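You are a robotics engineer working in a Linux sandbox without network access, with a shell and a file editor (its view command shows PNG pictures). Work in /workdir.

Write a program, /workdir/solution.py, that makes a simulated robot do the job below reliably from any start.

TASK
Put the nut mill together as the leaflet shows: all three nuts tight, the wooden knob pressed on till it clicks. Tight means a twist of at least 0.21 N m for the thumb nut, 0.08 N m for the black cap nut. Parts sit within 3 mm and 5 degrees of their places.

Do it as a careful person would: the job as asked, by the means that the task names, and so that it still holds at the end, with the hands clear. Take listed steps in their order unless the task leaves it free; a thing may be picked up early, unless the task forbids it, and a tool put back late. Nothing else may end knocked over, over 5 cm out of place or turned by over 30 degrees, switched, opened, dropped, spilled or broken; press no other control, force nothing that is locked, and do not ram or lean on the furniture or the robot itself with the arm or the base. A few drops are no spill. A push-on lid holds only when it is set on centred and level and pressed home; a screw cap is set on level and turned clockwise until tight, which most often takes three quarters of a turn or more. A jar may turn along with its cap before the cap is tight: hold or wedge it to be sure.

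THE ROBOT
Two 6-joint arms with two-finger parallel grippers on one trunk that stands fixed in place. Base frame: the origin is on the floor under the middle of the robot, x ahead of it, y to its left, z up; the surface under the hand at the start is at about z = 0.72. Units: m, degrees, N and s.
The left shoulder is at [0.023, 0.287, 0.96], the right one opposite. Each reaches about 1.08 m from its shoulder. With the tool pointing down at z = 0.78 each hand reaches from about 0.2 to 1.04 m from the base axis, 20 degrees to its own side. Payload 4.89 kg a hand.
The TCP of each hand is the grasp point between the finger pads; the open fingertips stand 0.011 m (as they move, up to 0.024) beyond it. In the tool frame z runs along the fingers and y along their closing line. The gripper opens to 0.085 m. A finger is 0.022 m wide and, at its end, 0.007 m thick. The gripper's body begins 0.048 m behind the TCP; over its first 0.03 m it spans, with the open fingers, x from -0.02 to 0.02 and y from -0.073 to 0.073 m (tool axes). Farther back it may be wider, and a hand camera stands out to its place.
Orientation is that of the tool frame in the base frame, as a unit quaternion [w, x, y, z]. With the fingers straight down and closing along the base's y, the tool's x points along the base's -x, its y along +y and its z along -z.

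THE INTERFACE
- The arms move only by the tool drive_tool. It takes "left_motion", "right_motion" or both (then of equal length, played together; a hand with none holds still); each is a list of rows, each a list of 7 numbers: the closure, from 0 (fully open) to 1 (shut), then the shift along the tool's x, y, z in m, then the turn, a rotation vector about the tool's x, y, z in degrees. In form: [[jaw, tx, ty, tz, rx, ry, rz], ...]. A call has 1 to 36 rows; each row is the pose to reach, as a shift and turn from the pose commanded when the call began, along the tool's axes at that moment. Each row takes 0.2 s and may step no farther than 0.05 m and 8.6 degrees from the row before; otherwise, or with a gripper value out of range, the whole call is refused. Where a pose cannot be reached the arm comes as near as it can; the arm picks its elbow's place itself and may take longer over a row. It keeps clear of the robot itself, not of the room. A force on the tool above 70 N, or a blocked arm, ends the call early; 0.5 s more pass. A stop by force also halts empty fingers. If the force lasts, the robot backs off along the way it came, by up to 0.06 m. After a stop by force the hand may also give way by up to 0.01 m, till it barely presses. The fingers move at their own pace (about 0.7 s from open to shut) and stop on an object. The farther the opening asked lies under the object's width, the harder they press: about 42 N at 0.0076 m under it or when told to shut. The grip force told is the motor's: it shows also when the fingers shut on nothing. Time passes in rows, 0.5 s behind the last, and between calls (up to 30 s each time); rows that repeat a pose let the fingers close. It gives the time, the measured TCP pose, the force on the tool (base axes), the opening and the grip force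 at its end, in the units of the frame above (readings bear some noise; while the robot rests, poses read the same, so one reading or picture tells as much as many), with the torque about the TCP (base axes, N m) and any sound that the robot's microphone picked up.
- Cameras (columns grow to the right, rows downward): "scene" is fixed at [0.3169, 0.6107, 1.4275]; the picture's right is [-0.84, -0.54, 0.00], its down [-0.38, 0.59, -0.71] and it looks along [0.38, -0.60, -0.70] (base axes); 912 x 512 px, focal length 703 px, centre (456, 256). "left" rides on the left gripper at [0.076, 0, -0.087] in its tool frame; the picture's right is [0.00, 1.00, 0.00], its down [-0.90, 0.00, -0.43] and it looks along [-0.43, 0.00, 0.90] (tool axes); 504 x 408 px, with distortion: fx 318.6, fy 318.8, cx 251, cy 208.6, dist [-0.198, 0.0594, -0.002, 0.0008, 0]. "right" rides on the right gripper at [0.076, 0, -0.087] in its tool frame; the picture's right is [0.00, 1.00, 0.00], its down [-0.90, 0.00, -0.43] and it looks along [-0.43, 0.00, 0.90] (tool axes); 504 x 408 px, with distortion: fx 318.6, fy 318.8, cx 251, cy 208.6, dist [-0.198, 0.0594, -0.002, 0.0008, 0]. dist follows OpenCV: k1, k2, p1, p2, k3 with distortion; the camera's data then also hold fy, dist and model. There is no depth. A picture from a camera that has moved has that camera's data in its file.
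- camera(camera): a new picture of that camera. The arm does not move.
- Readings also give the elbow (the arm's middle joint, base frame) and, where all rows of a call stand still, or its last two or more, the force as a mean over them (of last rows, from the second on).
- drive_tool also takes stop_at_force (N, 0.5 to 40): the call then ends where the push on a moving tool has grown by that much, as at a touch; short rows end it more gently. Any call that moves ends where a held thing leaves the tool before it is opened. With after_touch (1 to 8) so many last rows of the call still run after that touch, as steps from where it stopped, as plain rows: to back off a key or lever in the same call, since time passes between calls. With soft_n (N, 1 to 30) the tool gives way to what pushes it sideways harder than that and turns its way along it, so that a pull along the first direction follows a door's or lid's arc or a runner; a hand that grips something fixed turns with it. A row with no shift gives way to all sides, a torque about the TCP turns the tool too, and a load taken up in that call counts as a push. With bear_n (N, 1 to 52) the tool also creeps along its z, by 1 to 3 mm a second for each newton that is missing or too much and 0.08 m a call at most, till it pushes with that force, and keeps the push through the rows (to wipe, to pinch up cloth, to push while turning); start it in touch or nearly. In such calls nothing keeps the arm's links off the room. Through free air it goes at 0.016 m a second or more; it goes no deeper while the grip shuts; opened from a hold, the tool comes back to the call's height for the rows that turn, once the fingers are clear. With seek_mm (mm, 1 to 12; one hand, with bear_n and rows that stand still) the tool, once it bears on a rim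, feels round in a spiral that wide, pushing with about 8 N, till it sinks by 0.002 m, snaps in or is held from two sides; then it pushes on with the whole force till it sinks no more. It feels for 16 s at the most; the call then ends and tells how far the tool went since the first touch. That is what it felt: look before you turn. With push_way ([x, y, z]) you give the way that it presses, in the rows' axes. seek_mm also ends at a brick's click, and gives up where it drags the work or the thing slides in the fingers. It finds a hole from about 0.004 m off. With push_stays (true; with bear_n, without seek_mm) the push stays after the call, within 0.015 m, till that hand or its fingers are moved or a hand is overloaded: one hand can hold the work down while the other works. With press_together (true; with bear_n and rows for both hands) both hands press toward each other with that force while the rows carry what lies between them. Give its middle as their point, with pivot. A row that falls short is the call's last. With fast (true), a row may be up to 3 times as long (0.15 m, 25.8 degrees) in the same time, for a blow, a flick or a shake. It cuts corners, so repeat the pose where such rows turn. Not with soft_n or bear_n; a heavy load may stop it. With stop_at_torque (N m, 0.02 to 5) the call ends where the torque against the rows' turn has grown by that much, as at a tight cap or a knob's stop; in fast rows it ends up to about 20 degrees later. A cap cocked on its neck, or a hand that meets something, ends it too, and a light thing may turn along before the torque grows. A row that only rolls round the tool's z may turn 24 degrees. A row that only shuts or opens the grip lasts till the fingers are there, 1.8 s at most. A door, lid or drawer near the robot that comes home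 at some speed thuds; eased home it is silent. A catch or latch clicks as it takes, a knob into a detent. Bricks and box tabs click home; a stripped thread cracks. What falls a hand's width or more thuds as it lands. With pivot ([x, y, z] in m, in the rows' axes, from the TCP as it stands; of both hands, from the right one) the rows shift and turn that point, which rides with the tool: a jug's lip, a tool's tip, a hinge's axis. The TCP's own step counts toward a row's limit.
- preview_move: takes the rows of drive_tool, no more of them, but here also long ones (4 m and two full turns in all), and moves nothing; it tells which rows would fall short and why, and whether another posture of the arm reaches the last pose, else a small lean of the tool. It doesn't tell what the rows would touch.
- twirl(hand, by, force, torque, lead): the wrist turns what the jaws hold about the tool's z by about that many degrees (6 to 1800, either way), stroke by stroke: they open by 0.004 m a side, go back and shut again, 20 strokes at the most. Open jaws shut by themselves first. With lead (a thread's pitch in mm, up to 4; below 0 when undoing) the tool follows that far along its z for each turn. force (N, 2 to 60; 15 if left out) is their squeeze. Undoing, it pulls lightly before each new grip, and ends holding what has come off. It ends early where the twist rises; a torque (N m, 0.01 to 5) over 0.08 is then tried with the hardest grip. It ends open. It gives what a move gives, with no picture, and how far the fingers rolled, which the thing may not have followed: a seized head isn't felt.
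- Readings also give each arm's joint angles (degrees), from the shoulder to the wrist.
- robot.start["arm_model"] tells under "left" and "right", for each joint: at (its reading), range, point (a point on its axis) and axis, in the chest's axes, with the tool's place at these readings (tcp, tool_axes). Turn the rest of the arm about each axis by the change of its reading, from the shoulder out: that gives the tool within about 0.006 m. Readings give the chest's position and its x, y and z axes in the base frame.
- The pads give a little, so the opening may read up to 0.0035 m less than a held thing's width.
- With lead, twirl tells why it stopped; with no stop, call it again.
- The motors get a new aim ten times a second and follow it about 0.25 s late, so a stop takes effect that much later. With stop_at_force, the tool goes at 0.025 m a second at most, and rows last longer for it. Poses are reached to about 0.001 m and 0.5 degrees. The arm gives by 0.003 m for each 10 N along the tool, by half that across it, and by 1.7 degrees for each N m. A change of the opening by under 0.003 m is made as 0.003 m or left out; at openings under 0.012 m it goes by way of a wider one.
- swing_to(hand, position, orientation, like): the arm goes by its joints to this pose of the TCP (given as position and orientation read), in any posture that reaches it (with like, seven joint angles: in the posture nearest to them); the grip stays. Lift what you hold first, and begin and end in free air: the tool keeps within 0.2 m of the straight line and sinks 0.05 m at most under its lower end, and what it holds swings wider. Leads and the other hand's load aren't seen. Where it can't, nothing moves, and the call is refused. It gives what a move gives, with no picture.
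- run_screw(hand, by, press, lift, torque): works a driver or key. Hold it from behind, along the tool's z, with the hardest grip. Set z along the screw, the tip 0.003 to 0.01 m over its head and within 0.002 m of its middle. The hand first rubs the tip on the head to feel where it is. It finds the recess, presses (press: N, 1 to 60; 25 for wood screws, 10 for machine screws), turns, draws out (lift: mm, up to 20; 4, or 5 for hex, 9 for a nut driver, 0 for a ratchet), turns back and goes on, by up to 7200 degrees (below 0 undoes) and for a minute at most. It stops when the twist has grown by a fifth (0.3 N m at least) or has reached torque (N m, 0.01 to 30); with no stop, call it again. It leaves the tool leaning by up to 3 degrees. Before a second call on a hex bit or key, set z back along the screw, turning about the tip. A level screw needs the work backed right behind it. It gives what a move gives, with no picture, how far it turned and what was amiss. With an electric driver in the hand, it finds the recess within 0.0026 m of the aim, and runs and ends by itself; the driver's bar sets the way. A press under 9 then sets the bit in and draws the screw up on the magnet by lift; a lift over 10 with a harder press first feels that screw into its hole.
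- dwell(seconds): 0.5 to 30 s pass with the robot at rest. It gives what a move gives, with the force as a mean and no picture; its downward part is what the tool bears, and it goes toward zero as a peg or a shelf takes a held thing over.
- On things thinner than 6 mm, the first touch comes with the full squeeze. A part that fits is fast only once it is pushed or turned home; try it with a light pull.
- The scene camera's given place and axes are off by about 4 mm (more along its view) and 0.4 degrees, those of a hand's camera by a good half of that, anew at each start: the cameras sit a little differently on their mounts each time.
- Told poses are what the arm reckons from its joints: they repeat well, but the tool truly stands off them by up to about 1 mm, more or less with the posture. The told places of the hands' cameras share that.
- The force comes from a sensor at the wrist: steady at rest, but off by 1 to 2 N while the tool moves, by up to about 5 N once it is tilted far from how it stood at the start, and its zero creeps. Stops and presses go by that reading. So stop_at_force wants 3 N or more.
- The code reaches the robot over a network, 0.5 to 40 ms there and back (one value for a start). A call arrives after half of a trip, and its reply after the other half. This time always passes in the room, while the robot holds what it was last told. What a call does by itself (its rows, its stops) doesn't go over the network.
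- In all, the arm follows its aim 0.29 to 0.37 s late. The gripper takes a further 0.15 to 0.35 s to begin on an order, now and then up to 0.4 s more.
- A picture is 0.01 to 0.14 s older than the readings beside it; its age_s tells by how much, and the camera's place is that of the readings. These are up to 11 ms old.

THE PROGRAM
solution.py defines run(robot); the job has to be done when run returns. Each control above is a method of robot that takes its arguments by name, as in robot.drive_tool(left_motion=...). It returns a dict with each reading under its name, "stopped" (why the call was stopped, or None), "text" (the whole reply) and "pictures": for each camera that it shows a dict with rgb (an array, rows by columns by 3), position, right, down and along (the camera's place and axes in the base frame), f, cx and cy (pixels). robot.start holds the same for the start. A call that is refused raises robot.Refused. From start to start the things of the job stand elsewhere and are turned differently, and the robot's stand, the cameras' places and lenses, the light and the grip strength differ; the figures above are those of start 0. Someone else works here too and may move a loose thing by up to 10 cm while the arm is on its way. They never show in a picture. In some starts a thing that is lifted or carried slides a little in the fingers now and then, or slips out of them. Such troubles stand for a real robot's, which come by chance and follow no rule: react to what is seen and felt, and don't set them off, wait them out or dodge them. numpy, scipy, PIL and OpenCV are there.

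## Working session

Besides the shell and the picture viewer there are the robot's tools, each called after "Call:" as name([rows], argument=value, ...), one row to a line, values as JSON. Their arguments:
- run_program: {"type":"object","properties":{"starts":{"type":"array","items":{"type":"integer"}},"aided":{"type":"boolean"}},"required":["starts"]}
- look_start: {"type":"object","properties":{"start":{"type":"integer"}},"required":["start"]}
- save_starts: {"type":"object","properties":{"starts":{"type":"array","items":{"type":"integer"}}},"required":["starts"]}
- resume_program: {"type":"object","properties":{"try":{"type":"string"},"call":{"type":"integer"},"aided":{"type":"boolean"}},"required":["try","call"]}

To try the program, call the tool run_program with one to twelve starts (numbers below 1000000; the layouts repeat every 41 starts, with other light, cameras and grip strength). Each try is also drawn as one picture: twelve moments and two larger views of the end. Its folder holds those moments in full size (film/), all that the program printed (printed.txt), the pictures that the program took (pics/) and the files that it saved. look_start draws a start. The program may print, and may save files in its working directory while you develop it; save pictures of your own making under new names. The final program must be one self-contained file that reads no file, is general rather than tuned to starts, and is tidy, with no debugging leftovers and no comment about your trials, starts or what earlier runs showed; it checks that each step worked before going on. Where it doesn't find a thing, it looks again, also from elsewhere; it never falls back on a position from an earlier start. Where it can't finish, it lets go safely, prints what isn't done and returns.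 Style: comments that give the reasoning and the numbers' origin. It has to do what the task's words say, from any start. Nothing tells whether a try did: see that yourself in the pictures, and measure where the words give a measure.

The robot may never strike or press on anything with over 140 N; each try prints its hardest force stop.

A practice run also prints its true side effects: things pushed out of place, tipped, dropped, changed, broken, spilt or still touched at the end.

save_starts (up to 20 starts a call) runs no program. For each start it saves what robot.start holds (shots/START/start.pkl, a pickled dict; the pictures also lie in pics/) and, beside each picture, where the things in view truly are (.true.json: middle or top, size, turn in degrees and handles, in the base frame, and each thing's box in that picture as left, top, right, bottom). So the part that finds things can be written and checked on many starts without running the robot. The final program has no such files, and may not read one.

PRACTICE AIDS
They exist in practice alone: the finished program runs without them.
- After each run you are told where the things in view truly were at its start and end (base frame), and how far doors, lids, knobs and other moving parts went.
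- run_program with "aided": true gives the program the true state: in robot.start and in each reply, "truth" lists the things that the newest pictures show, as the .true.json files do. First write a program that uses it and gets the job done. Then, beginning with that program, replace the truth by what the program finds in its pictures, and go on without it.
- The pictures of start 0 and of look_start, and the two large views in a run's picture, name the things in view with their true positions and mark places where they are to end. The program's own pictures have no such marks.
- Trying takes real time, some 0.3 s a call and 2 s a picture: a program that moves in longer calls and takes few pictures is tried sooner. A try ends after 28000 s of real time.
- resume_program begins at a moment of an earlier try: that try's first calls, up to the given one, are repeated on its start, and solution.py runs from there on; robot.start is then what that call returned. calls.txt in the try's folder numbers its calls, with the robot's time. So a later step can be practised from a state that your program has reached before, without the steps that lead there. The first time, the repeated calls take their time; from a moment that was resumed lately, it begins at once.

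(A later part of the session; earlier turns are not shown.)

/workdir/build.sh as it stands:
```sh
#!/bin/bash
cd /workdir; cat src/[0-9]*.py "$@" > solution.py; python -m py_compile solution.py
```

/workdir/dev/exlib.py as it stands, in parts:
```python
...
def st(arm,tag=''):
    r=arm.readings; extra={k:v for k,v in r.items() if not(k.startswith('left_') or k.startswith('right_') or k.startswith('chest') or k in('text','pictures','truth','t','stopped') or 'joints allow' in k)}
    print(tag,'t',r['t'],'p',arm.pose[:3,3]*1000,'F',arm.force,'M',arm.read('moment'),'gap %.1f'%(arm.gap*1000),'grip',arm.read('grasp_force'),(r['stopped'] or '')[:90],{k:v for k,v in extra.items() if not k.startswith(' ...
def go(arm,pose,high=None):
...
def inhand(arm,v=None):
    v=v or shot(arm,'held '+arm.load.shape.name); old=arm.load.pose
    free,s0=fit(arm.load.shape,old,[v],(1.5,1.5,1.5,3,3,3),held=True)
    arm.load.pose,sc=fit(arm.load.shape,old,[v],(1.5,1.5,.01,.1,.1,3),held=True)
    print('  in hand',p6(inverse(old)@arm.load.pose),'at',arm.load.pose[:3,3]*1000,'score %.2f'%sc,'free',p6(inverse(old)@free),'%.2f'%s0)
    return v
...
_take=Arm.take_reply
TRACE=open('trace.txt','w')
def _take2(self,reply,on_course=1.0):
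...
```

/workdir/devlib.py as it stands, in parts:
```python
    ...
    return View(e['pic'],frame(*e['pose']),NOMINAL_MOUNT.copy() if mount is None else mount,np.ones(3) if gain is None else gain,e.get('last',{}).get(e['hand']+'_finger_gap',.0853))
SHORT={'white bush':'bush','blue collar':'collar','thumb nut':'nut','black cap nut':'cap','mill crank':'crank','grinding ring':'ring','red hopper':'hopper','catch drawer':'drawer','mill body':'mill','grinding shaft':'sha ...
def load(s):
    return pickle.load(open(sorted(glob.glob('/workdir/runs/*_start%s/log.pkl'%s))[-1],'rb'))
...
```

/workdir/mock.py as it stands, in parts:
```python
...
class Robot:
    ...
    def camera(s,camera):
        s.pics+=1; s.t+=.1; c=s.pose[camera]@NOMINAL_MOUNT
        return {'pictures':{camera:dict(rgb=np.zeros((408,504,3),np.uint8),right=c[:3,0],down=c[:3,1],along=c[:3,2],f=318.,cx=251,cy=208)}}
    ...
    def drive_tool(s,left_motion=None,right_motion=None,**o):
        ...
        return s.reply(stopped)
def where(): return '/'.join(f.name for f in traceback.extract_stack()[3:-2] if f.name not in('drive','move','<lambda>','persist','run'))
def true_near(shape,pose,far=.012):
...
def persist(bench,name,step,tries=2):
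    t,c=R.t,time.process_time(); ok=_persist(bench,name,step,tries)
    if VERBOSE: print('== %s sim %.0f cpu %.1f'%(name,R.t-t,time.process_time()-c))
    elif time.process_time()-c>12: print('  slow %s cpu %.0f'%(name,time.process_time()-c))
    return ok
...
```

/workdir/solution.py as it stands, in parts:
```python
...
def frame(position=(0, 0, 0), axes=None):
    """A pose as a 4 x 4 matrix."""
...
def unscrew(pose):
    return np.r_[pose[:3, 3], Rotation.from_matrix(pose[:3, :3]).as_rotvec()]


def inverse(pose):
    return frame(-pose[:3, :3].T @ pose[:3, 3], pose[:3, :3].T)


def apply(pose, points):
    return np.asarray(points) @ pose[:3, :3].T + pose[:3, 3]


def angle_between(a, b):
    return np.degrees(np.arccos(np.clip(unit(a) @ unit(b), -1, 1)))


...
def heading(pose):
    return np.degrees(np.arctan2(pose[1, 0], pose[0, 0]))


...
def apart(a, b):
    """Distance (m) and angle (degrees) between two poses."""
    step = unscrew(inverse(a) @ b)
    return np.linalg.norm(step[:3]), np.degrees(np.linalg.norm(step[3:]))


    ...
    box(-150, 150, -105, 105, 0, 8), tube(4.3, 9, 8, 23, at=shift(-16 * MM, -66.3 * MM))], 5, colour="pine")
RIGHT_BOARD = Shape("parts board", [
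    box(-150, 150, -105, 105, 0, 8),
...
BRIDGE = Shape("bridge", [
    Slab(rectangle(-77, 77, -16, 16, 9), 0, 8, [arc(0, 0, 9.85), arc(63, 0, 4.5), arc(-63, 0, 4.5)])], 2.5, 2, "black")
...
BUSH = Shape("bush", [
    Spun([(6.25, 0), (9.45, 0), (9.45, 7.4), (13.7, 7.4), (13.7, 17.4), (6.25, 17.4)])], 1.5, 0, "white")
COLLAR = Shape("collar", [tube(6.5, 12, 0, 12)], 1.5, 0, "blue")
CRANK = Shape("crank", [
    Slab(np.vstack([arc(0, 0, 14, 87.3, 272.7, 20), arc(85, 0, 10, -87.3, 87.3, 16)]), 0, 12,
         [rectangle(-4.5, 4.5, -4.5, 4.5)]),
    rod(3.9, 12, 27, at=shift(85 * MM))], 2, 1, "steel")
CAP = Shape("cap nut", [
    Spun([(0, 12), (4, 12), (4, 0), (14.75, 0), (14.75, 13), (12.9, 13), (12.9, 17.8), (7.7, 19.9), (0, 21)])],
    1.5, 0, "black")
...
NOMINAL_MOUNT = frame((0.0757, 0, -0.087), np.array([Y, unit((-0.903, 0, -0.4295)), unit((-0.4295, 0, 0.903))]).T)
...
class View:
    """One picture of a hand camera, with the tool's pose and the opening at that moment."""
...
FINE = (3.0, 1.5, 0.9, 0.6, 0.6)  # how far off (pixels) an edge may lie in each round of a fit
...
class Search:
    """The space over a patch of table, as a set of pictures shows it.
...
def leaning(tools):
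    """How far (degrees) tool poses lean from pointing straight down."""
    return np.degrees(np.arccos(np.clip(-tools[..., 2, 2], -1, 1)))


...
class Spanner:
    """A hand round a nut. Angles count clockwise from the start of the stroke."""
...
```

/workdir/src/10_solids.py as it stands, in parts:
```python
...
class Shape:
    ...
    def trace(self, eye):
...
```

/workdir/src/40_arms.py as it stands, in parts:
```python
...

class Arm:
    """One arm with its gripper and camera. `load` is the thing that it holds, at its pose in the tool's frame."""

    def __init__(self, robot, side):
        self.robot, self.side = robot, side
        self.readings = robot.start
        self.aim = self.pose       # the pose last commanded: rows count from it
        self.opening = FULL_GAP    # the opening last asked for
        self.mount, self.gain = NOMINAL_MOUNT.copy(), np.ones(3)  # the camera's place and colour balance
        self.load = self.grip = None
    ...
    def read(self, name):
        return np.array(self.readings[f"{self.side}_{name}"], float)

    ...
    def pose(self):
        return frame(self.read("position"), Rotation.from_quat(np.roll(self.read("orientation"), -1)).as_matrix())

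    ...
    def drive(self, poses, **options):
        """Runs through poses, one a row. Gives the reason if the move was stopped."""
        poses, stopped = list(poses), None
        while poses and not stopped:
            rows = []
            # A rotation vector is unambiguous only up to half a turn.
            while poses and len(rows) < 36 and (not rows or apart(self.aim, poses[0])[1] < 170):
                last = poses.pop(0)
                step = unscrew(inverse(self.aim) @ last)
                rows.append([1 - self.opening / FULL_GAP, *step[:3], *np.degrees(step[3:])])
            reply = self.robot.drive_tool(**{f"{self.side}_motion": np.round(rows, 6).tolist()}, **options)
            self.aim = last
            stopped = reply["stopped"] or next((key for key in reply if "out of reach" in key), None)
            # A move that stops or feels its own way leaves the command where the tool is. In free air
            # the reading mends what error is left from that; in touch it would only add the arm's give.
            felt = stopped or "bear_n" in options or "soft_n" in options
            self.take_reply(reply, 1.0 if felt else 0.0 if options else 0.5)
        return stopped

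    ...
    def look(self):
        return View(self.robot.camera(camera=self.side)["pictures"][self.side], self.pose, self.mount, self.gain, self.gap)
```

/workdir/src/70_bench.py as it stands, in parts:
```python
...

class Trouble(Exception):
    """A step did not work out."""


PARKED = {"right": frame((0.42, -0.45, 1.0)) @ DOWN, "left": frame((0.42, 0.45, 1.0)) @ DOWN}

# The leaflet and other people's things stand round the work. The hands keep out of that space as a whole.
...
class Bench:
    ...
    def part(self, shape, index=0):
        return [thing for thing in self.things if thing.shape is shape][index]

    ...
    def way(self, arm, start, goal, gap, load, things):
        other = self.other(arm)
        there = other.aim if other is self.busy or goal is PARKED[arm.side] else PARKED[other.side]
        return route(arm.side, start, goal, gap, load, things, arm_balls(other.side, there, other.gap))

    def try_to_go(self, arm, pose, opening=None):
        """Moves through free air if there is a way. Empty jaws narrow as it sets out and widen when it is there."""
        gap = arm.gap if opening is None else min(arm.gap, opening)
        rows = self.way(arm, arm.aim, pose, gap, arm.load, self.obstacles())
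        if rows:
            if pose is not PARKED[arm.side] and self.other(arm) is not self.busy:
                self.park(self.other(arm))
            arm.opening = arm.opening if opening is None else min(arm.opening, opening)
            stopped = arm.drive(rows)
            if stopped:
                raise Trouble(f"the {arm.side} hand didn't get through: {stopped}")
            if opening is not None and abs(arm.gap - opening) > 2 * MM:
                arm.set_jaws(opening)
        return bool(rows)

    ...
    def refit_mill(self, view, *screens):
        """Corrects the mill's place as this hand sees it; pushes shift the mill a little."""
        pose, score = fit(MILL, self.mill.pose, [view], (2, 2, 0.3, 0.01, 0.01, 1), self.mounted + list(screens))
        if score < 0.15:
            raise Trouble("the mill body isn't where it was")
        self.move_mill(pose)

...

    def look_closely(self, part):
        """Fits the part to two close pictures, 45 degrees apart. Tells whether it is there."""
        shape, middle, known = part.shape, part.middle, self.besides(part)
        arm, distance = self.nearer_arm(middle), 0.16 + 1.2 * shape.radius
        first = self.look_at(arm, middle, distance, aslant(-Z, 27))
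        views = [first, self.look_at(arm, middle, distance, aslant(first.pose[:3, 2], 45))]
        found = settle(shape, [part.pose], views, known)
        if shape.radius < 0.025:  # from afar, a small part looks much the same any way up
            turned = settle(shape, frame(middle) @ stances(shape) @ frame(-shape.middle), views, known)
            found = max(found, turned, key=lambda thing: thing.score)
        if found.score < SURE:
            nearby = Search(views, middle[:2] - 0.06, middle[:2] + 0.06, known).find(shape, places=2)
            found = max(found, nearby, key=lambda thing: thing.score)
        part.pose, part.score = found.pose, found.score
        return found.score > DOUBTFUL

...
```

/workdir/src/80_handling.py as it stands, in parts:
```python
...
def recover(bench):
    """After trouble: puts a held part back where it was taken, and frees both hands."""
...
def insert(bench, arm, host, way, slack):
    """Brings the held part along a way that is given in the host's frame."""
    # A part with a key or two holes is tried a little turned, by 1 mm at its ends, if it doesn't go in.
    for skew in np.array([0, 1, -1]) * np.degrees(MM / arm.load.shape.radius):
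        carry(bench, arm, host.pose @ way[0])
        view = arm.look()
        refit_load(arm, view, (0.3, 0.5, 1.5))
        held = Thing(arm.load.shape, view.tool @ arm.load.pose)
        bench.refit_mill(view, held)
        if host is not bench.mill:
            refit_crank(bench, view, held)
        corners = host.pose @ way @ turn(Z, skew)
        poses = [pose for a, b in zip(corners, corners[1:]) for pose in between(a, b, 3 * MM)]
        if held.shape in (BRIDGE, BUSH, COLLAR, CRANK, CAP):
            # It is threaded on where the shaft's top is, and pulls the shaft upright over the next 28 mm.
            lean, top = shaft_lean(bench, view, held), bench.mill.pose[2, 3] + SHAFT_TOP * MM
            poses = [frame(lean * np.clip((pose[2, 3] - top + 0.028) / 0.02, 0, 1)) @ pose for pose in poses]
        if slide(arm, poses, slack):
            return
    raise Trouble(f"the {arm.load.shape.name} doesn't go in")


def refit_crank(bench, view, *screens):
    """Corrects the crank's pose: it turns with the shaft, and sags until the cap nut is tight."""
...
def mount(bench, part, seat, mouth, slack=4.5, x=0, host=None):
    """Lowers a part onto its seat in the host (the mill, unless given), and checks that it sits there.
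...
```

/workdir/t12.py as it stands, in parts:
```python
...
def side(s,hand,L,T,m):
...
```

```bash
cd /workdir && python - <<'E'
import re
p='src/80_handling.py'; s=open(p).read()
s=s.replace("""        bench.refit_mill(view, held)
        if host is not bench.mill:
            refit_crank(bench, view, held)
""","""        if host is bench.mill:
            bench.refit_mill(view, held)
        else:
            refit_crank(bench, view, held)
""")
s=s.replace("""        if held.shape in (BRIDGE, BUSH, COLLAR, CRANK, CAP):
            # It is threaded on where the shaft's top is, and pulls the shaft upright over the next 28 mm.""","""        if held.shape is BUSH:
            # It is threaded on where the shaft's top is, and pulls the shaft upright over the next 28 mm.""")
open(p,'w').write(s)
p='src/40_arms.py'; s=open(p).read()
s=s.replace("""            reply = self.robot.drive_tool(**{f"{self.side}_motion": np.round(rows, 6).tolist()}, **options)
""","""            try:
                reply = self.robot.drive_tool(**{f"{self.side}_motion": np.round(rows, 6).tolist()}, **options)
            except self.robot.Refused as reason:
                raise Trouble(f"a move was refused: {reason}") from reason
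""")
s=s.replace('''class Arm:
''','''class Trouble(Exception):
    """A step did not work out."""


class Arm:
''')
open(p,'w').write(s)
p='src/70_bench.py'; s=open(p).read()
s=s.replace('''class Trouble(Exception):
    """A step did not work out."""


''','')
open(p,'w').write(s)
E
cat > dev/trace.py <<'E'


# ======== development logging
import pickle, sys, time, traceback, resource
np.set_printoptions(precision=1, suppress=True, linewidth=200)
_T = open('trace.txt', 'w'); _V = open('views.pkl', 'wb'); _S = dict(n=0, bench=None, truth={}, t=0)
def _where():
    skip = ('drive', 'move', '<lambda>', 'persist', 'run', '<genexpr>', '<listcomp>', 'try_to_go', '<module>')
    return '/'.join(f.name for f in traceback.extract_stack() if f.filename.endswith('solution.py') and f.name not in skip and f.name[0] != '_')
def _log(*a): print(*a, file=_T, flush=True)
def _rel(pose):
    b = _S['bench']; return inverse(b.mill.pose) @ pose if b and b.mill else pose
def _p6(pose): return unscrew(pose) * np.repeat((1000, 57.296), 3)
_take = Arm.take_reply
def _take2(self, reply, trust):
    aim = self.aim; r = _take(self, reply, trust); _S['t'] = reply['t']
    extra = {k[:50]: str(v)[:160] for k, v in reply.items() if not (k.startswith(('left_', 'right_', 'chest', 'stop')) or k in ('text', 'pictures', 'truth', 't') or 'joints allow' in k)}
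    _log('%6.1f' % reply['t'], self.side[0], _rel(self.pose)[:3, 3] * 1000, 'off', (self.pose - aim)[:3, 3] * 1000, '%.1fd' % apart(aim, self.pose)[1], 'F', self.force,
         'Mz %.2f' % self.read('moment')[2], 'gap %.1f' % (self.gap * 1000), _where(), ('STOP ' + r[:110]) if r else '', extra or '')
    return r
Arm.take_reply = _take2
def _look(self):
    r = self.robot.camera(camera=self.side); pic = r['pictures'][self.side]
    v = View(pic, self.pose, self.mount, self.gain, self.gap); v.n = _S['n']; _S['n'] += 1; b = _S['bench']
    v.truth = r.get('truth') or []
    meta = {k: x for k, x in pic.items() if k != 'rgb'}
    pickle.dump(dict(n=v.n, t=_S['t'], where=_where(), side=self.side, png=cv2.imencode('.png', v.rgb)[1], meta=meta, pose=self.pose, mount=self.mount.copy(), gain=self.gain.copy(), gap=self.gap,
                     truth=v.truth, things=[(t.shape.name, t.pose, t in b.mounted) for t in b.things], load=self.load and (self.load.shape.name, self.load.pose)), _V); _V.flush()
    _log('       view', v.n, _where())
    return v
Arm.look = _look
_NAMES = {'bush': 'white bush', 'collar': 'blue collar', 'cap nut': 'black cap nut', 'crank': 'mill crank', 'hopper': 'red hopper', 'drawer': 'catch drawer', 'bridge': 'black bridge', 'knob': 'wooden knob', 'parts board': 'mill parts board'}
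def _err(shape, pose, views):
    c = [t for v in views[-1:] for t in getattr(v, 'truth', []) if t['name'] == _NAMES.get(shape.name, shape.name)]
    if not c: return ''
    m = apply(pose, shape.middle); t = min(c, key=lambda t: np.linalg.norm(m - t['centre']))
    return 'ERR %s tilt %.0f/%s' % ((m - t['centre']) * 1000, angle_between(pose[:3, 2], Z), t.get('tilt'))
_fit = fit
def fit(shape, pose, views, slack, others=(), widths=FINE, at=None):
    out, score = _fit(shape, pose, views, slack, others, widths, at); w = _where()
    if not w.endswith(('judged/fit', 'face/fit', 'find_crank/fit')):
        _log('         fit', shape.name, w.split('/')[-2], [v.n for v in views], 'score %.2f' % score, 'moved', (apply(out, shape.middle) - apply(pose, shape.middle)) * 1000, '%.1fd' % apart(pose, out)[1], _err(shape, out, views))
    return out, score
_settle = settle
def settle(shape, poses, views, known):
    t = _settle(shape, poses, views, known)
    if 'look_closely' in _where(): _log('         settle', shape.name, [v.n for v in views], 'score %.2f' % t.score, _rel(frame(t.middle))[:3, 3] * 1000, _err(shape, t.pose, views))
    return t
_find = Search.find
def _find2(self, shape, *a, **k):
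    t = _find(self, shape, *a, **k); _log('         found', shape.name, 'score %.2f' % t.score, t.middle * 1000, 'yaw %.0f' % heading(t.pose), next((e for e in (_err(shape, t.pose, [v]) for v in self.views) if e), '')); return t
Search.find = _find2
_pick = pick
def pick(bench, part, plan):
    g = plan.grip; _log('       PLAN', part.shape.name, plan.arm.side, 'cost %.1f/%.1f' % (plan.cost, g.cost), 'width %.0f' % (g.width * 1000), 'lean %.0f -> %.0f' % (leaning(plan.start @ g.pose), leaning(plan.way[-1] @ g.pose)), 'grip', _p6(g.pose)[:3])
    return _pick(bench, part, plan)
_stroke = Spanner.stroke
def _stroke2(self, torque):
    r = _stroke(self, torque); _log('       STROKE to %.0f of %d twist %.3f' % (self.angle, self.twirl.span, r)); return r
Spanner.stroke = _stroke2
_trouble = Trouble.__init__
def _trouble2(self, *a): _log('TROUBLE', a[0], _where()); Exception.__init__(self, *a)
Trouble.__init__ = _trouble2
_persist = persist
def persist(bench, name, step, tries=3):
    _S['bench'] = bench; _log('=====', name); c = time.process_time()
    try: ok = _persist(bench, name, step, tries)
    except Exception:
        _log(traceback.format_exc()); print(traceback.format_exc()[-600:]); ok = False
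    _log('      ', name, 'cpu %.0f' % (time.process_time() - c), 'rss', resource.getrusage(0).ru_maxrss // 1000, 'mounts', [_p6(inverse(NOMINAL_MOUNT) @ a.mount) for a in bench.arms] if name[:4] == 'find' else '')
    return ok
E
./build.sh dev/trace.py; sleep 420; cat v/o1.txt v/o2.txt | grep -v "few edge"
```

```text
#### start 47
  set aside cap nut True 7.5s
  set aside drawer True 3.2s
  set aside drawer True 2.5s
  set aside drawer True 2.3s
  set aside drawer True 2.8s
drawer: no grip suits the drawer
  set aside drawer True 1.1s
  set aside drawer True 2.1s
  set aside drawer True 2.2s
#### start 63
  set aside knob True 11.4s
  set aside drawer True 2.1s
  set aside drawer True 1.9s
  set aside drawer True 2.0s
  set aside drawer True 1.1s
drawer: no grip suits the drawer
  set aside drawer True 2.1s
  set aside drawer True 2.0s
```

```bash
cd /workdir && top -bn1 | head -12; cat v/o1.txt v/o2.txt | grep -v "few edge"
```

```text
top - 15:03:37 up  5:57,  0 users,  load average: 2.21, 2.03, 1.51
Tasks: 82 total, 3 running, 79 sleep, 0 d-sleep, 0 stopped, 0 zombie
%Cpu(s): 95.7 us,  2.2 sy,  0.0 ni,  0.0 id,  0.0 wa,  0.0 hi,  0.0 si,  2.2 st 
MiB Mem :   3984.7 total,   3490.1 free,    479.3 used,    234.1 buff/cache     
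MiB Swap:      0.0 total,      0.0 free,      0.0 used.   3505.5 avail Mem 

  PID USER      PR  NI    VIRT    RES    SHR S  %CPU  %MEM     TIME+ COMMAND
 4695 agent     20   0  425236 122128  47628 R  98.6   3.0   7:31.46 python3.13
 4696 agent     20   0  425720 122092  47756 R  93.9   3.0   7:29.86 python3.13
    1 root      10 -10   62368  11688   9164 S   0.0   0.3   0:26.82 process_a+
    2 root      20   0       0      0      0 S   0.0   0.0   0:00.01 kthreadd
    3 root      20   0       0      0      0 S   0.0   0.0   0:00.00 pool_work+
#### start 47
  set aside cap nut True 7.5s
  set aside drawer True 3.2s
  set aside drawer True 2.5s
  set aside drawer True 2.3s
  set aside drawer True 2.8s
drawer: no grip suits the drawer
  set aside drawer True 1.1s
  set aside drawer True 2.1s
  set aside drawer True 2.2s
#### start 63
  set aside knob True 11.4s
  set aside drawer True 2.1s
  set aside drawer True 1.9s
  set aside drawer True 2.0s
  set aside drawer True 1.1s
drawer: no grip suits the drawer
  set aside drawer True 2.1s
  set aside drawer True 2.0s
```

```bash
cd /workdir && pkill -f mock.py; python - <<'E'
p='dev/trace.py'; s=open(p).read()
s=s.replace("""    _log('      ', name, 'cpu""","""    if not ok and name in ('drawer', 'hopper', 'first thumb nut', 'second thumb nut', 'crank turned for the knob'):
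        print('SKIPPED', name); ok = True
        with contextlib.suppress(Trouble): recover(bench)
    _log('      ', name, 'cpu""")
open(p,'w').write(s)
E
./build.sh dev/trace.py; (export OMP_NUM_THREADS=1 OPENBLAS_NUM_THREADS=1; nohup python -u mock.py 48 49 50 51 52 53 54 55 > v/o1.txt 2>&1 & )
```

```text
(no output)
```

Call:
run_program(starts=[56,57,58,60,61,65,66,67], aided=true)

```text
start 56: the program ran to its end; ended at 1127 s after 513 calls; force stops 0; side effects: none; picture: runs/020_start56/film.png
truly, at the start (base frame, m): mill body middle [0.794, -0.129, 0.805], turned -91.0 degrees; catch drawer middle [0.838, 0.11, 0.751], turned 81.0 degrees; grinding ring middle [0.65, 0.25, 0.738], turned -40.0 degrees; red hopper middle [0.771, 0.287, 0.754], turned 80.0 degrees; grinding shaft middle [0.704, 0.167, 0.798], turned -86.0 degrees; black bridge middle [0.844, -0.447, 0.74], turned -89.0 degrees; white bush middle [0.777, -0.542, 0.737], turned 67.0 degrees; blue collar middle [0.844, -0.568, 0.731], turned -176.0 degrees; mill crank middle [0.698, -0.549, 0.743], turned 65.0 degrees; thumb nut middle [0.753, -0.435, 0.735], turned -23.0 degrees; thumb nut middle [0.657, -0.253, 0.732], turned -98.0 degrees; black cap nut middle [0.741, -0.317, 0.738], turned 1.0 degrees; wooden knob middle [0.794, -0.373, 0.742], turned 23.0 degrees; mill parts board middle [0.771, -0.403, 0.728], turned -89.0 degrees
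truly, at the end (base frame, m): mill body middle [0.794, -0.128, 0.805], turned -91.0 degrees; catch drawer middle [0.772, -0.128, 0.755], turned -91.0 degrees; grinding ring middle [0.794, -0.128, 0.812], turned -92.0 degrees; red hopper middle [0.794, -0.127, 0.838], turned 14.0 degrees; grinding shaft middle [0.794, -0.129, 0.851], turned 92.0 degrees; black bridge middle [0.795, -0.129, 0.87], turned -91.0 degrees; white bush middle [0.795, -0.13, 0.875], turned 66.0 degrees; blue collar middle [0.795, -0.13, 0.89], turned 111.0 degrees; mill crank middle [0.796, -0.172, 0.908], turned -88.0 degrees; thumb nut middle [0.793, -0.191, 0.881], turned -51.0 degrees; thumb nut middle [0.795, -0.065, 0.881], turned -147.0 degrees; black cap nut middle [0.795, -0.131, 0.919], turned -172.0 degrees; wooden knob middle [0.798, -0.217, 0.922], turned 113.0 degrees; mill parts board middle [0.771, -0.403, 0.728], turned -89.0 degrees
truly, parts that move: kitchen scale tare button slides from 0 (shut) to 2 (open) mm: -0 at the start, -0 to -0 on the way, -0 at the end
knob: the knob doesn't sit right
knob: the knob doesn't click
knob: the knob doesn't click
Not done: knob, crank as in the leaflet

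start 57: the program ran to its end; ended at 1878 s after 706 calls; force stops 0; side effects: none; picture: runs/020_start57/film.png
truly, at the start (base frame, m): mill body middle [0.702, -0.022, 0.805], turned -89.0 degrees; catch drawer middle [0.792, 0.188, 0.751], turned -89.0 degrees; grinding ring middle [0.609, 0.399, 0.738], turned 2.0 degrees; red hopper middle [0.801, 0.332, 0.754], turned 153.0 degrees; grinding shaft middle [0.661, 0.2, 0.745], turned -163.0 degrees; black bridge middle [0.778, -0.335, 0.74], turned -83.0 degrees; white bush middle [0.68, -0.179, 0.737], turned 32.0 degrees; blue collar middle [0.739, -0.213, 0.734], turned -91.0 degrees; mill crank middle [0.711, -0.338, 0.749], turned -83.0 degrees; thumb nut middle [0.693, -0.231, 0.735], turned 142.0 degrees; thumb nut middle [0.606, -0.309, 0.735], turned 90.0 degrees; black cap nut middle [0.73, -0.425, 0.738], turned 18.0 degrees; wooden knob middle [0.64, -0.468, 0.736], turned -77.0 degrees; mill parts board middle [0.701, -0.299, 0.728], turned -83.0 degrees; hopper board middle [0.713, 0.261, 0.731], turned -86.0 degrees
truly, at the end (base frame, m): mill body middle [0.702, -0.021, 0.805], turned -89.0 degrees; catch drawer middle [0.68, -0.021, 0.755], turned -89.0 degrees; wooden knob middle [0.607, -0.189, 0.746], turned 107.0 degrees; mill parts board middle [0.701, -0.299, 0.728], turned -83.0 degrees; hopper board middle [0.713, 0.261, 0.731], turned -86.0 degrees
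truly, parts that move: kitchen scale tare button slides from 0 (shut) to 2 (open) mm: -0 at the start, -0 to -0 on the way, -0 at the end
cap nut: the cap nut is stuck on its thread
cap nut: the cap nut is stuck on its thread
knob: no grip suits the knob
knob: no grip suits the knob
knob: no grip suits the knob
Not done: knob, crank as in the leaflet

start 58: the program ran to its end; ended at 1072 s after 392 calls; force stops 0; side effects: none; picture: runs/020_start58/film.png
truly, at the start (base frame, m): mill body middle [0.709, -0.042, 0.805], turned -88.0 degrees; catch drawer middle [0.738, 0.154, 0.751], turned -103.0 degrees; grinding ring middle [0.578, 0.391, 0.737], turned -45.0 degrees; red hopper middle [0.757, 0.312, 0.754], turned 177.0 degrees; grinding shaft middle [0.559, 0.145, 0.735], turned -97.0 degrees; black bridge middle [0.721, -0.385, 0.74], turned -93.0 degrees; white bush middle [0.532, -0.185, 0.733], turned -94.0 degrees; blue collar middle [0.552, -0.446, 0.734], turned -120.0 degrees; mill crank middle [0.626, -0.461, 0.745], turned -134.0 degrees; thumb nut middle [0.642, -0.372, 0.735], turned -129.0 degrees; thumb nut middle [0.56, -0.269, 0.735], turned -35.0 degrees; black cap nut middle [0.56, -0.366, 0.738], turned -146.0 degrees; wooden knob middle [0.62, -0.309, 0.742], turned 54.0 degrees; hopper board middle [0.667, 0.235, 0.731], turned -93.0 degrees; mill parts board middle [0.652, -0.336, 0.728], turned -93.0 degrees; small zip bag middle [0.835, 0.001, 0.722]
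truly, at the end (base frame, m): mill body middle [0.709, -0.042, 0.805], turned -88.0 degrees; catch drawer middle [0.687, -0.043, 0.755], turned -88.0 degrees; grinding ring middle [0.71, -0.043, 0.812], turned -88.0 degrees; red hopper middle [0.71, -0.042, 0.838], turned 170.0 degrees; grinding shaft middle [0.709, -0.043, 0.851], turned -163.0 degrees; black bridge middle [0.71, -0.042, 0.87], turned -88.0 degrees; white bush middle [0.529, -0.19, 0.733], turned -94.0 degrees; blue collar middle [0.552, -0.446, 0.734], turned -120.0 degrees; mill crank middle [0.626, -0.461, 0.745], turned -134.0 degrees; black cap nut middle [0.56, -0.366, 0.738], turned -146.0 degrees; wooden knob middle [0.616, -0.305, 0.741], turned 123.0 degrees; mill parts board middle [0.652, -0.336, 0.728], turned -93.0 degrees; hopper board middle [0.667, 0.235, 0.731], turned -93.0 degrees
truly, parts that move: kitchen scale tare button slides from 0 (shut) to 2 (open) mm: -0 at the start, -0 to -0 on the way, -0 at the end
second thumb nut: the right hand didn't get through: stopped in row 4 (right hand): the held thing left the tool; the commanded pose is now the measured one
second thumb nut: the thumb nut doesn't sit right
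second thumb nut: the thumb nut is not to be seen
SKIPPED second thumb nut
bush: the mill body isn't where it was
bush: the mill body isn't where it was
bush: the mill body isn't where it was
Not done: bush, collar, crank, cap nut, crank turned for the knob, knob, crank as in the leaflet

start 60: the program ran to its end; ended at 1275 s after 374 calls; force stops 0; side effects: none; picture: runs/020_start60/film.png
truly, at the start (base frame, m): mill body middle [0.727, -0.088, 0.805], turned -89.0 degrees; catch drawer middle [0.828, 0.136, 0.751], turned 152.0 degrees; grinding ring middle [0.669, 0.139, 0.74], turned 131.0 degrees; red hopper middle [0.843, 0.344, 0.752], turned -133.0 degrees; grinding shaft middle [0.65, 0.281, 0.738], turned -39.0 degrees; black bridge middle [0.803, -0.4, 0.74], turned -90.0 degrees; white bush middle [0.776, -0.25, 0.737], turned -77.0 degrees; blue collar middle [0.725, -0.275, 0.734], turned -170.0 degrees; mill crank middle [0.706, -0.36, 0.746], turned -82.0 degrees; thumb nut middle [0.641, -0.316, 0.735], turned 41.0 degrees; thumb nut middle [0.738, -0.471, 0.735], turned 98.0 degrees; black cap nut middle [0.65, -0.423, 0.738], turned 99.0 degrees; wooden knob middle [0.824, -0.292, 0.741], turned -5.0 degrees; mill parts board middle [0.731, -0.356, 0.728], turned -90.0 degrees; hopper board middle [0.736, 0.218, 0.731], turned -92.0 degrees
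truly, at the end (base frame, m): mill body middle [0.727, -0.088, 0.805], turned -89.0 degrees; catch drawer middle [0.757, 0.217, 0.751], turned -152.0 degrees; grinding ring middle [0.727, -0.088, 0.812], turned 92.0 degrees; red hopper middle [0.727, -0.089, 0.838], turned -109.0 degrees; grinding shaft middle [0.722, -0.089, 0.851], turned 90.0 degrees; black bridge middle [0.808, -0.4, 0.74], turned -89.0 degrees; white bush middle [0.776, -0.25, 0.737], turned -77.0 degrees; blue collar middle [0.725, -0.275, 0.734], turned -170.0 degrees; mill crank middle [0.706, -0.36, 0.746], turned -82.0 degrees; thumb nut middle [0.641, -0.316, 0.735], turned 41.0 degrees; thumb nut middle [0.738, -0.471, 0.735], turned 98.0 degrees; black cap nut middle [0.65, -0.423, 0.738], turned 99.0 degrees; wooden knob middle [0.824, -0.298, 0.741], turned -77.0 degrees; mill parts board middle [0.731, -0.356, 0.728], turned -90.0 degrees
truly, parts that move: kitchen scale tare button slides from 0 (shut) to 2 (open) mm: -0 at the start, -0 to -0 on the way, -0 at the end
drawer: no grip suits the drawer
drawer: no grip suits the drawer
drawer: no grip suits the drawer
SKIPPED drawer
bridge: the bridge doesn't go in
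bridge: the bridge doesn't go in
bridge: the bridge doesn't go in
Not done: bridge, first thumb nut, second thumb nut, bush, collar, crank, cap nut, crank turned for the knob, knob, crank as in the leaflet

start 61: the program ran to its end; ended at 457 s after 158 calls; force stops 0; side effects: none; picture: runs/020_start61/film.png
truly, at the start (base frame, m): mill body middle [0.636, -0.087, 0.805], turned -92.0 degrees; catch drawer middle [0.655, 0.107, 0.751], turned -90.0 degrees; grinding ring middle [0.581, 0.337, 0.74], turned 162.0 degrees; red hopper middle [0.741, 0.246, 0.754], turned 135.0 degrees; grinding shaft middle [0.556, 0.215, 0.739], turned -2.0 degrees; black bridge middle [0.738, -0.409, 0.74], turned -93.0 degrees; white bush middle [0.68, -0.222, 0.737], turned -24.0 degrees; blue collar middle [0.542, -0.26, 0.726], turned 112.0 degrees; mill crank middle [0.602, -0.519, 0.738], turned -14.0 degrees; thumb nut middle [0.582, -0.309, 0.735], turned -109.0 degrees; thumb nut middle [0.652, -0.303, 0.735], turned 74.0 degrees; black cap nut middle [0.615, -0.42, 0.738], turned 156.0 degrees; wooden knob middle [0.746, -0.298, 0.742], turned -171.0 degrees; mill parts board middle [0.669, -0.36, 0.728], turned -93.0 degrees; flour scoop middle [0.85, -0.53, 0.736], turned -86.0 degrees; hopper board middle [0.655, 0.192, 0.731], turned -90.0 degrees
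truly, at the end (base frame, m): mill body middle [0.635, -0.087, 0.805], turned -92.0 degrees; catch drawer middle [0.614, -0.085, 0.755], turned -92.0 degrees; grinding ring middle [0.583, 0.336, 0.74], turned 171.0 degrees; red hopper middle [0.741, 0.246, 0.754], turned 135.0 degrees; grinding shaft middle [0.556, 0.215, 0.739], turned -2.0 degrees; black bridge middle [0.738, -0.409, 0.74], turned -93.0 degrees; white bush middle [0.68, -0.222, 0.737], turned -24.0 degrees; blue collar middle [0.542, -0.26, 0.726], turned 112.0 degrees; mill crank middle [0.602, -0.519, 0.738], turned -14.0 degrees; thumb nut middle [0.582, -0.309, 0.735], turned -109.0 degrees; thumb nut middle [0.652, -0.303, 0.735], turned 74.0 degrees; black cap nut middle [0.615, -0.42, 0.738], turned 156.0 degrees; wooden knob middle [0.746, -0.298, 0.742], turned -171.0 degrees; mill parts board middle [0.669, -0.36, 0.728], turned -93.0 degrees; hopper board middle [0.655, 0.192, 0.731], turned -90.0 degrees
truly, parts that move: kitchen scale tare button slides from 0 (shut) to 2 (open) mm: -0 at the start, -0 to -0 on the way, -0 at the end
grinding ring: the grinding ring doesn't go in
grinding ring: the grinding ring doesn't go in
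grinding ring: the grinding ring doesn't go in
Not done: grinding ring, hopper, grinding shaft, bridge, first thumb nut, second thumb nut, bush, collar, crank, cap nut, crank turned for the knob, knob, crank as in the leaflet

start 65: the program ran to its end; ended at 1805 s after 748 calls; force stops 0; side effects: mill knob on the floor; picture: runs/020_start65/film.png
truly, at the start (base frame, m): mill body middle [0.812, -0.084, 0.805], turned -91.0 degrees; catch drawer middle [0.901, 0.131, 0.751], turned -178.0 degrees; grinding ring middle [0.913, 0.342, 0.737], turned -124.0 degrees; red hopper middle [0.729, 0.108, 0.754], turned 146.0 degrees; grinding shaft middle [0.877, 0.246, 0.737], turned 92.0 degrees; black bridge middle [0.877, -0.403, 0.74], turned -90.0 degrees; white bush middle [0.724, -0.542, 0.729], turned 113.0 degrees; blue collar middle [0.883, -0.515, 0.731], turned 95.0 degrees; mill crank middle [0.691, -0.43, 0.74], turned 118.0 degrees; thumb nut middle [0.69, -0.333, 0.731], turned 93.0 degrees; thumb nut middle [0.702, -0.214, 0.735], turned 101.0 degrees; black cap nut middle [0.854, -0.259, 0.738], turned -17.0 degrees; wooden knob middle [0.823, -0.503, 0.741], turned -74.0 degrees; mill parts board middle [0.805, -0.358, 0.728], turned -90.0 degrees; hopper board middle [0.797, 0.196, 0.731], turned -90.0 degrees
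truly, at the end (base frame, m): mill body middle [0.812, -0.084, 0.805], turned -91.0 degrees; catch drawer middle [0.79, -0.084, 0.755], turned -91.0 degrees; grinding ring middle [0.812, -0.084, 0.812], turned -91.0 degrees; red hopper middle [0.811, -0.083, 0.838], turned 164.0 degrees; grinding shaft middle [0.812, -0.084, 0.851], turned 0.0 degrees; black bridge middle [0.812, -0.084, 0.87], turned -91.0 degrees; white bush middle [0.812, -0.084, 0.875], turned 173.0 degrees; mill crank middle [0.811, -0.125, 0.908], turned -91.0 degrees; thumb nut middle [0.811, -0.147, 0.881], turned 91.0 degrees; thumb nut middle [0.813, -0.021, 0.881], turned 84.0 degrees; black cap nut middle [0.811, -0.085, 0.919], turned -98.0 degrees; wooden knob middle [0.254, -0.103, 0.013], turned -144.0 degrees
truly, parts that move: kitchen scale tare button slides from 0 (shut) to 2 (open) mm: -0 at the start, -0 to -0 on the way, -0 at the end
first thumb nut: the right hand has no clear way
first thumb nut: the right hand didn't get through: stopped in row 4 (right hand): the held thing left the tool; the commanded pose is now the measured one
bush: no grip suits the bush
knob: the left hand didn't get through: stopped in row 5 (left hand): the held thing left the tool; the commanded pose is now the measured one
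knob: the knob is not to be seen
knob: the knob is not to be seen
Not done: knob, crank as in the leaflet

start 66: the program ran to its end; ended at 294 s after 87 calls; force stops 0; side effects: none; picture: runs/020_start66/film.png
truly, at the start (base frame, m): mill body middle [0.744, -0.142, 0.805], turned -90.0 degrees; catch drawer middle [0.841, 0.052, 0.751], turned -179.0 degrees; grinding ring middle [0.665, 0.291, 0.737], turned -68.0 degrees; red hopper middle [0.836, 0.228, 0.754], turned -44.0 degrees; grinding shaft middle [0.704, 0.139, 0.739], turned -100.0 degrees; black bridge middle [0.827, -0.453, 0.74], turned -90.0 degrees; white bush middle [0.743, -0.348, 0.737], turned -54.0 degrees; blue collar middle [0.741, -0.557, 0.734], turned 74.0 degrees; mill crank middle [0.76, -0.448, 0.749], turned -90.0 degrees; thumb nut middle [0.834, -0.569, 0.729], turned -24.0 degrees; thumb nut middle [0.64, -0.435, 0.731], turned -64.0 degrees; black cap nut middle [0.868, -0.26, 0.736], turned -106.0 degrees; wooden knob middle [0.794, -0.28, 0.741], turned -26.0 degrees; hopper board middle [0.756, 0.138, 0.731], turned -92.0 degrees; mill parts board middle [0.755, -0.408, 0.728], turned -90.0 degrees
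truly, at the end (base frame, m): mill body middle [0.744, -0.142, 0.805], turned -90.0 degrees; catch drawer middle [0.841, 0.052, 0.751], turned -179.0 degrees; grinding ring middle [0.665, 0.291, 0.737], turned -68.0 degrees; red hopper middle [0.836, 0.228, 0.754], turned -44.0 degrees; grinding shaft middle [0.704, 0.139, 0.739], turned -100.0 degrees; black bridge middle [0.827, -0.453, 0.74], turned -90.0 degrees; white bush middle [0.743, -0.348, 0.737], turned -54.0 degrees; blue collar middle [0.741, -0.557, 0.734], turned 74.0 degrees; mill crank middle [0.76, -0.448, 0.749], turned -90.0 degrees; thumb nut middle [0.834, -0.569, 0.729], turned -24.0 degrees; thumb nut middle [0.64, -0.435, 0.731], turned -64.0 degrees; black cap nut middle [0.868, -0.26, 0.736], turned -106.0 degrees; wooden knob middle [0.794, -0.28, 0.741], turned -26.0 degrees; mill parts board middle [0.755, -0.408, 0.728], turned -90.0 degrees
truly, parts that move: kitchen scale tare button slides from 0 (shut) to 2 (open) mm: -0 at the start, -0 to -0 on the way, -0 at the end
find the parts: the parts board is not to be seen
find the parts: the parts board is not to be seen
find the parts: the parts board is not to be seen
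Not done: find the parts, drawer, grinding ring, hopper, grinding shaft, bridge, first thumb nut, second thumb nut, bush, collar, crank, cap nut, crank turned for the knob, knob, crank as in the leaflet

start 67: the program ran to its end; ended at 1541 s after 651 calls; force stops 0; side effects: mill knob on the floor; picture: runs/020_start67/film.png
truly, at the start (base frame, m): mill body middle [0.794, -0.126, 0.805], turned -94.0 degrees; catch drawer middle [0.812, 0.077, 0.751], turned -89.0 degrees; grinding ring middle [0.908, 0.176, 0.74], turned -92.0 degrees; red hopper middle [0.921, 0.3, 0.751], turned 93.0 degrees; grinding shaft middle [0.808, 0.2, 0.739], turned 161.0 degrees; black bridge middle [0.869, -0.472, 0.74], turned -95.0 degrees; white bush middle [0.822, -0.467, 0.737], turned -27.0 degrees; blue collar middle [0.728, -0.344, 0.734], turned -7.0 degrees; mill crank middle [0.757, -0.555, 0.741], turned -132.0 degrees; thumb nut middle [0.743, -0.287, 0.735], turned 91.0 degrees; thumb nut middle [0.704, -0.39, 0.735], turned -127.0 degrees; black cap nut middle [0.721, -0.452, 0.738], turned -173.0 degrees; wooden knob middle [0.926, -0.308, 0.737], turned 45.0 degrees; hopper board middle [0.81, 0.162, 0.731], turned -89.0 degrees
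truly, at the end (base frame, m): mill body middle [0.794, -0.126, 0.805], turned -94.0 degrees; catch drawer middle [0.772, -0.124, 0.755], turned -94.0 degrees; grinding ring middle [0.793, -0.126, 0.812], turned -95.0 degrees; red hopper middle [0.793, -0.125, 0.838], turned 65.0 degrees; black bridge middle [0.793, -0.126, 0.87], turned -94.0 degrees; mill crank middle [0.79, -0.167, 0.908], turned -94.0 degrees; thumb nut middle [0.789, -0.189, 0.881], turned 83.0 degrees; thumb nut middle [0.798, -0.063, 0.881], turned -133.0 degrees; black cap nut middle [0.793, -0.126, 0.919], turned -167.0 degrees; wooden knob middle [0.254, -0.087, 0.013], turned 19.0 degrees
truly, parts that move: kitchen scale tare button slides from 0 (shut) to 2 (open) mm: -0 at the start, -0 to -0 on the way, -0 at the end
knob: the left hand didn't get through: stopped in row 5 (left hand): the held thing left the tool; the commanded pose is now the measured one
knob: the knob is not to be seen
knob: the knob is not to be seen
Not done: knob, crank as in the leaflet
```

```bash
cd /workdir
grep -v "few edge" v/o1.txt; grep -h "cpu .* rss" runs/020_start56/trace.txt | cut -c1-160; grep -h "rss" runs/020_*/trace.txt | sed 's/.*rss \([0-9]*\).*/\1/' | sort -n | tail -1;  sed -n '/===== drawer/,/===== grinding ring/p' runs/020_start56/trace.txt | cut -c1-200
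```

```text
#### start 48
  set aside thumb nut True 8.9s
  set aside thumb nut True 7.5s
  set aside drawer True 1.3s
  set aside drawer True 2.4s
  set aside drawer True 2.3s
  set aside drawer True 0.9s
drawer: no grip suits the drawer
  set aside drawer True 2.0s
  set aside drawer True 1.3s
  set aside drawer True 1.7s
  set aside drawer True 1.5s
drawer: no grip suits the drawer
  slow drawer cpu 495
Not done: drawer, grinding ring, hopper, grinding shaft, bridge, first thumb nut, second thumb nut, bush, collar, crank, cap nut, crank turned for the knob, knob, crank as in the leaflet
sim 407 cpu 501 calls 139 pics 62 rss 170 ['70944', '47640', '0']
#### start 49
  slow grinding shaft cpu 13
  set aside cap nut True 14.2s
  slow cap nut cpu 31
The nut mill is put together.
sim 849 cpu 97 calls 363 pics 103 rss 264 ['122832', '48432', '0']
#### start 50
  set aside cap nut True 17.0s
  slow cap nut cpu 36
The nut mill is put together.
sim 895 cpu 98 calls 373 pics 105 rss 264 ['123804', '48432', '0']
#### start 51
  set aside bush True 11.2s
  slow bush cpu 35
  slow cap nut cpu 13
The nut mill is put together.
sim 867 cpu 96 calls 370 pics 105 rss 264 ['123804', '48432', '0']
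#### start 52
  set aside bush True 6.6s
  set aside thumb nut True 6.2s
  set aside drawer True 1.1s
  set aside drawer True 1.6s
  set aside drawer True 1.6s
  set aside drawer True 1.2s
drawer: no grip suits the drawer
  set aside drawer True 1.3s
  set aside drawer True 1.6s
  set aside drawer True 1.4s
  set aside drawer True 1.1s
drawer: no grip suits the drawer
  slow drawer cpu 525
Not done: drawer, grinding ring, hopper, grinding shaft, bridge, first thumb nut, second thumb nut, bush, collar, crank, cap nut, crank turned for the knob, knob, crank as in the leaflet
sim 342 cpu 531 calls 133 pics 62 rss 264 ['123804', '48432', '0']
#### start 53
  set aside grinding shaft True 42.6s
  slow grinding shaft cpu 59
  slow cap nut cpu 18
The nut mill is put together.
sim 954 cpu 121 calls 370 pics 103 rss 264 ['126884', '48432', '0']
#### start 54
  set aside grinding shaft True 50.6s
  slow grinding shaft cpu 66
  slow cap nut cpu 13
The nut mill is put together.
sim 876 cpu 122 calls 367 pics 103 rss 264 ['127360', '48432', '0']
#### start 55
The nut mill is put together.
sim 836 cpu 64 calls 360 pics 101 rss 264 ['127360', '48432', '0']
       find the parts cpu 60 rss 297 mounts [array([-1.7,  0.1,  1.5, -0.1, -0. ,  0.2]), array([-1.1,  0.4,  2.5, -0.1,  0. , -0.2])]
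       drawer cpu 14 rss 313 mounts 
       grinding ring cpu 6 rss 314 mounts 
       hopper cpu 5 rss 314 mounts 
       grinding shaft cpu 10 rss 401 mounts 
       bridge cpu 4 rss 401 mounts 
       first thumb nut cpu 6 rss 401 mounts 
       second thumb nut cpu 5 rss 401 mounts 
       bush cpu 6 rss 401 mounts 
       collar cpu 11 rss 401 mounts 
       crank cpu 7 rss 401 mounts 
       cap nut cpu 13 rss 401 mounts 
       crank turned for the knob cpu 7 rss 401 mounts 
       knob cpu 8 rss 401 mounts 
402
===== drawer
 140.5 l [-178.6  -30.4  156.6] off [ 0.1  0.8 -0.4] 0.2d F [-1.3  0.4 -2.3] Mz -0.13 gap 85.1 fit_drawer/insert_drawer/locate/look_closely/look_at  
       view 17 fit_drawer/insert_drawer/locate/look_closely/look_at
 143.0 l [-285.8   26.6  181. ] off [0.2 0.5 0. ] 0.2d F [ 0.  -0.9 -1.1] Mz 0.05 gap 85.1 fit_drawer/insert_drawer/locate/look_closely/look_at  
       view 18 fit_drawer/insert_drawer/locate/look_closely/look_at
         settle drawer [17, 18] score 0.51 [-239.6   40.8   31.3] ERR [ 0.1 -0.4 -0.4] tilt 0/0
       PLAN drawer left cost 1.6/0.9 width 8 lean 0 -> 0 grip [-22.  -58.2  59.5]
 153.5 l [-212.2   79.8  127.6] off [ 0.   0.4 -0.3] 0.3d F [0.3 0.3 0.5] Mz 0.03 gap 20.1 fit_drawer/insert_drawer/take/pick/pick/go  
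       view 19 fit_drawer/insert_drawer/take/pick/pick
         fit drawer pick [19] score 0.47 moved [ 0.3 -0.  -0. ] 0.0d ERR [ 0.4 -0.4 -0.4] tilt 0/0
 156.9 l [-211.8   79.7   67.7] off [-0.3 -0.1 -0.2] 0.3d F [0.2 0.1 0.5] Mz 0.03 gap 20.1 fit_drawer/insert_drawer/take/pick/pick/close_in  
 158.1 l [-211.8   79.6   67.6] off [-0.4 -0.1 -0.3] 0.3d F [ 0.2 -0.1  0.3] Mz 0.04 gap 8.0 fit_drawer/insert_drawer/take/pick/pick/set_jaws  
       view 20 fit_drawer/insert_drawer/take/pick/pick
         fit drawer refit_load [20] score 0.40 moved [-0.4 -0.4  0.1] 0.2d ERR [ 0.1 -0.8 -0.3] tilt 0/0
         fit drawer refit_load [20] score 0.34 moved [ 0.8 -0.5 -0.3] 4.0d ERR [-0.5 -2.7 -4.3] tilt 4/0
 167.9 l [ -68.2 -177.8  268.1] off [-0.  -0.7  0. ] 0.2d F [ 0.4 -0.1 -1. ] Mz 0.02 gap 8.0 fit_drawer/insert_drawer/insert/carry/go  
 170.3 l [ -21.6 -176.7   95.6] off [ 0.8 -0.1 -1.3] 0.3d F [-0.2 -0.2 -0.8] Mz 0.03 gap 8.0 fit_drawer/insert_drawer/insert/carry/go  
       view 21 fit_drawer/insert_drawer/insert
         fit drawer refit_load [21] score 0.51 moved [ 0.1 -0.1  0.2] 0.3d ERR [-0.1 -1.3 -0.1] tilt 4/4
         fit drawer refit_load [21] score 0.51 moved [ 0.1 -0.1  0.3] 0.3d ERR [-0.1 -1.3 -0.1] tilt 4/4
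         fit mill body refit_mill [21] score 0.44 moved [0.4 0.4 0. ] 0.3d ERR [ 0.2  0.  -1. ] tilt 0/0
 178.2 l [ -22.3 -105.6   71.1] off [0.5 0.6 0.9] 0.3d F [-0.9 -0.4  0.5] Mz -0.03 gap 8.0 fit_drawer/insert_drawer/insert/slide  
 179.4 l [ -22.4 -105.6   70.3] off [0.5 0.7 0.1] 0.3d F [ 0.   0.1 -0.4] Mz 0.00 gap 20.5 fit_drawer/insert_drawer/let_go/set_jaws  
 180.9 l [ -21.9 -106.2  130.3] off [ 0.1 -0.2  0.1] 0.1d F [ 0.  -0.2 -0.6] Mz 0.01 gap 20.5 fit_drawer/insert_drawer/let_go/back_off  
 187.6 l [  -8.6 -140.9  113.6] off [-0.2  0.4  0.2] 0.1d F [0.3 0.1 0. ] Mz 0.03 gap 0.0 fit_drawer/go_to_easiest  
 191.7 l [   0.  -161.5   53.3] off [ 0.3 -0.   0.1] 0.2d F [ 0.8 -0.2  0.5] Mz 0.02 gap 0.0 fit_drawer/go_to_easiest  
 198.7 l [   0.3 -103.9   52.9] off [-10.4  -0.3  -0.3] 0.3d F [-0.9 -0.4  0.1] Mz 0.02 gap 0.0 fit_drawer STOP stopped in row 32 (left hand): the force on the tool changed by as much as was asked; th
 199.5 l [  -0.2 -118.6   52.6] off [ 0.3  0.6 -0.4] 0.1d F [ 0.3 -0.4 -0.3] Mz 0.02 gap 0.0 fit_drawer  
 202.2 l [   2.5 -157.   152.9] off [-0.5 -0.5  0.5] 0.3d F [-0.2  0.4 -2.6] Mz 0.04 gap 0.0 fit_drawer/look_at  
 203.9 l [   2.5 -156.9  152.8] off [-0.1 -0.3  0.1] 0.2d F [-0.1  0.6 -3. ] Mz 0.01 gap 85.1 fit_drawer/look_at/set_jaws  
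       view 22 fit_drawer/look_at
         fit mill body refit_mill [22] score 0.45 moved [-0.5 -0.5  0.5] 0.4d ERR [-0.3 -0.4 -0.5] tilt 0/0
         fit drawer fit_drawer [22] score 0.37 moved [1.1 0.2 0. ] 0.0d ERR [ 1.4 -1.  -2.1] tilt 0/0
         fit drawer fit_drawer [22] score 0.14 moved [ 0.1 -0.   0. ] 0.1d ERR [-4.6 -1.2 -2.2] tilt 0/0
         fit drawer fit_drawer [22] score 0.16 moved [ 2.5 -0.1  0. ] 0.1d ERR [-7.2 -1.2 -2.2] tilt 0/0
         fit drawer fit_drawer [22] score 0.06 moved [0.2 0.1 0. ] 0.1d ERR [-14.4  -1.   -2.2] tilt 0/0
         fit drawer fit_drawer [22] score 0.04 moved [-0.7 -0.  -0. ] 0.0d ERR [-20.4  -1.   -2.2] tilt 0/0
         fit drawer fit_drawer [22] score 0.10 moved [-0.6 -0.  -0. ] 0.1d ERR [-25.3  -1.   -2.2] tilt 0/0
         fit drawer fit_drawer [22] score 0.07 moved [-0.8  0.1 -0. ] 0.0d ERR [-30.4  -0.9  -2.2] tilt 0/0
         fit drawer fit_drawer [22] score 0.07 moved [-1.1  0.1 -0. ] 0.0d ERR [-35.7  -0.8  -2.2] tilt 0/0
         fit drawer fit_drawer [22] score 0.09 moved [ 0. -0. -0.] 0.0d ERR [-39.6  -0.9  -2.2] tilt 0/0
         fit drawer fit_drawer [22] score 0.05 moved [0.4 0.  0. ] 0.0d ERR [-44.2  -0.8  -2.3] tilt 0/0
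       drawer cpu 14 rss 313 mounts 
===== grinding ring
```

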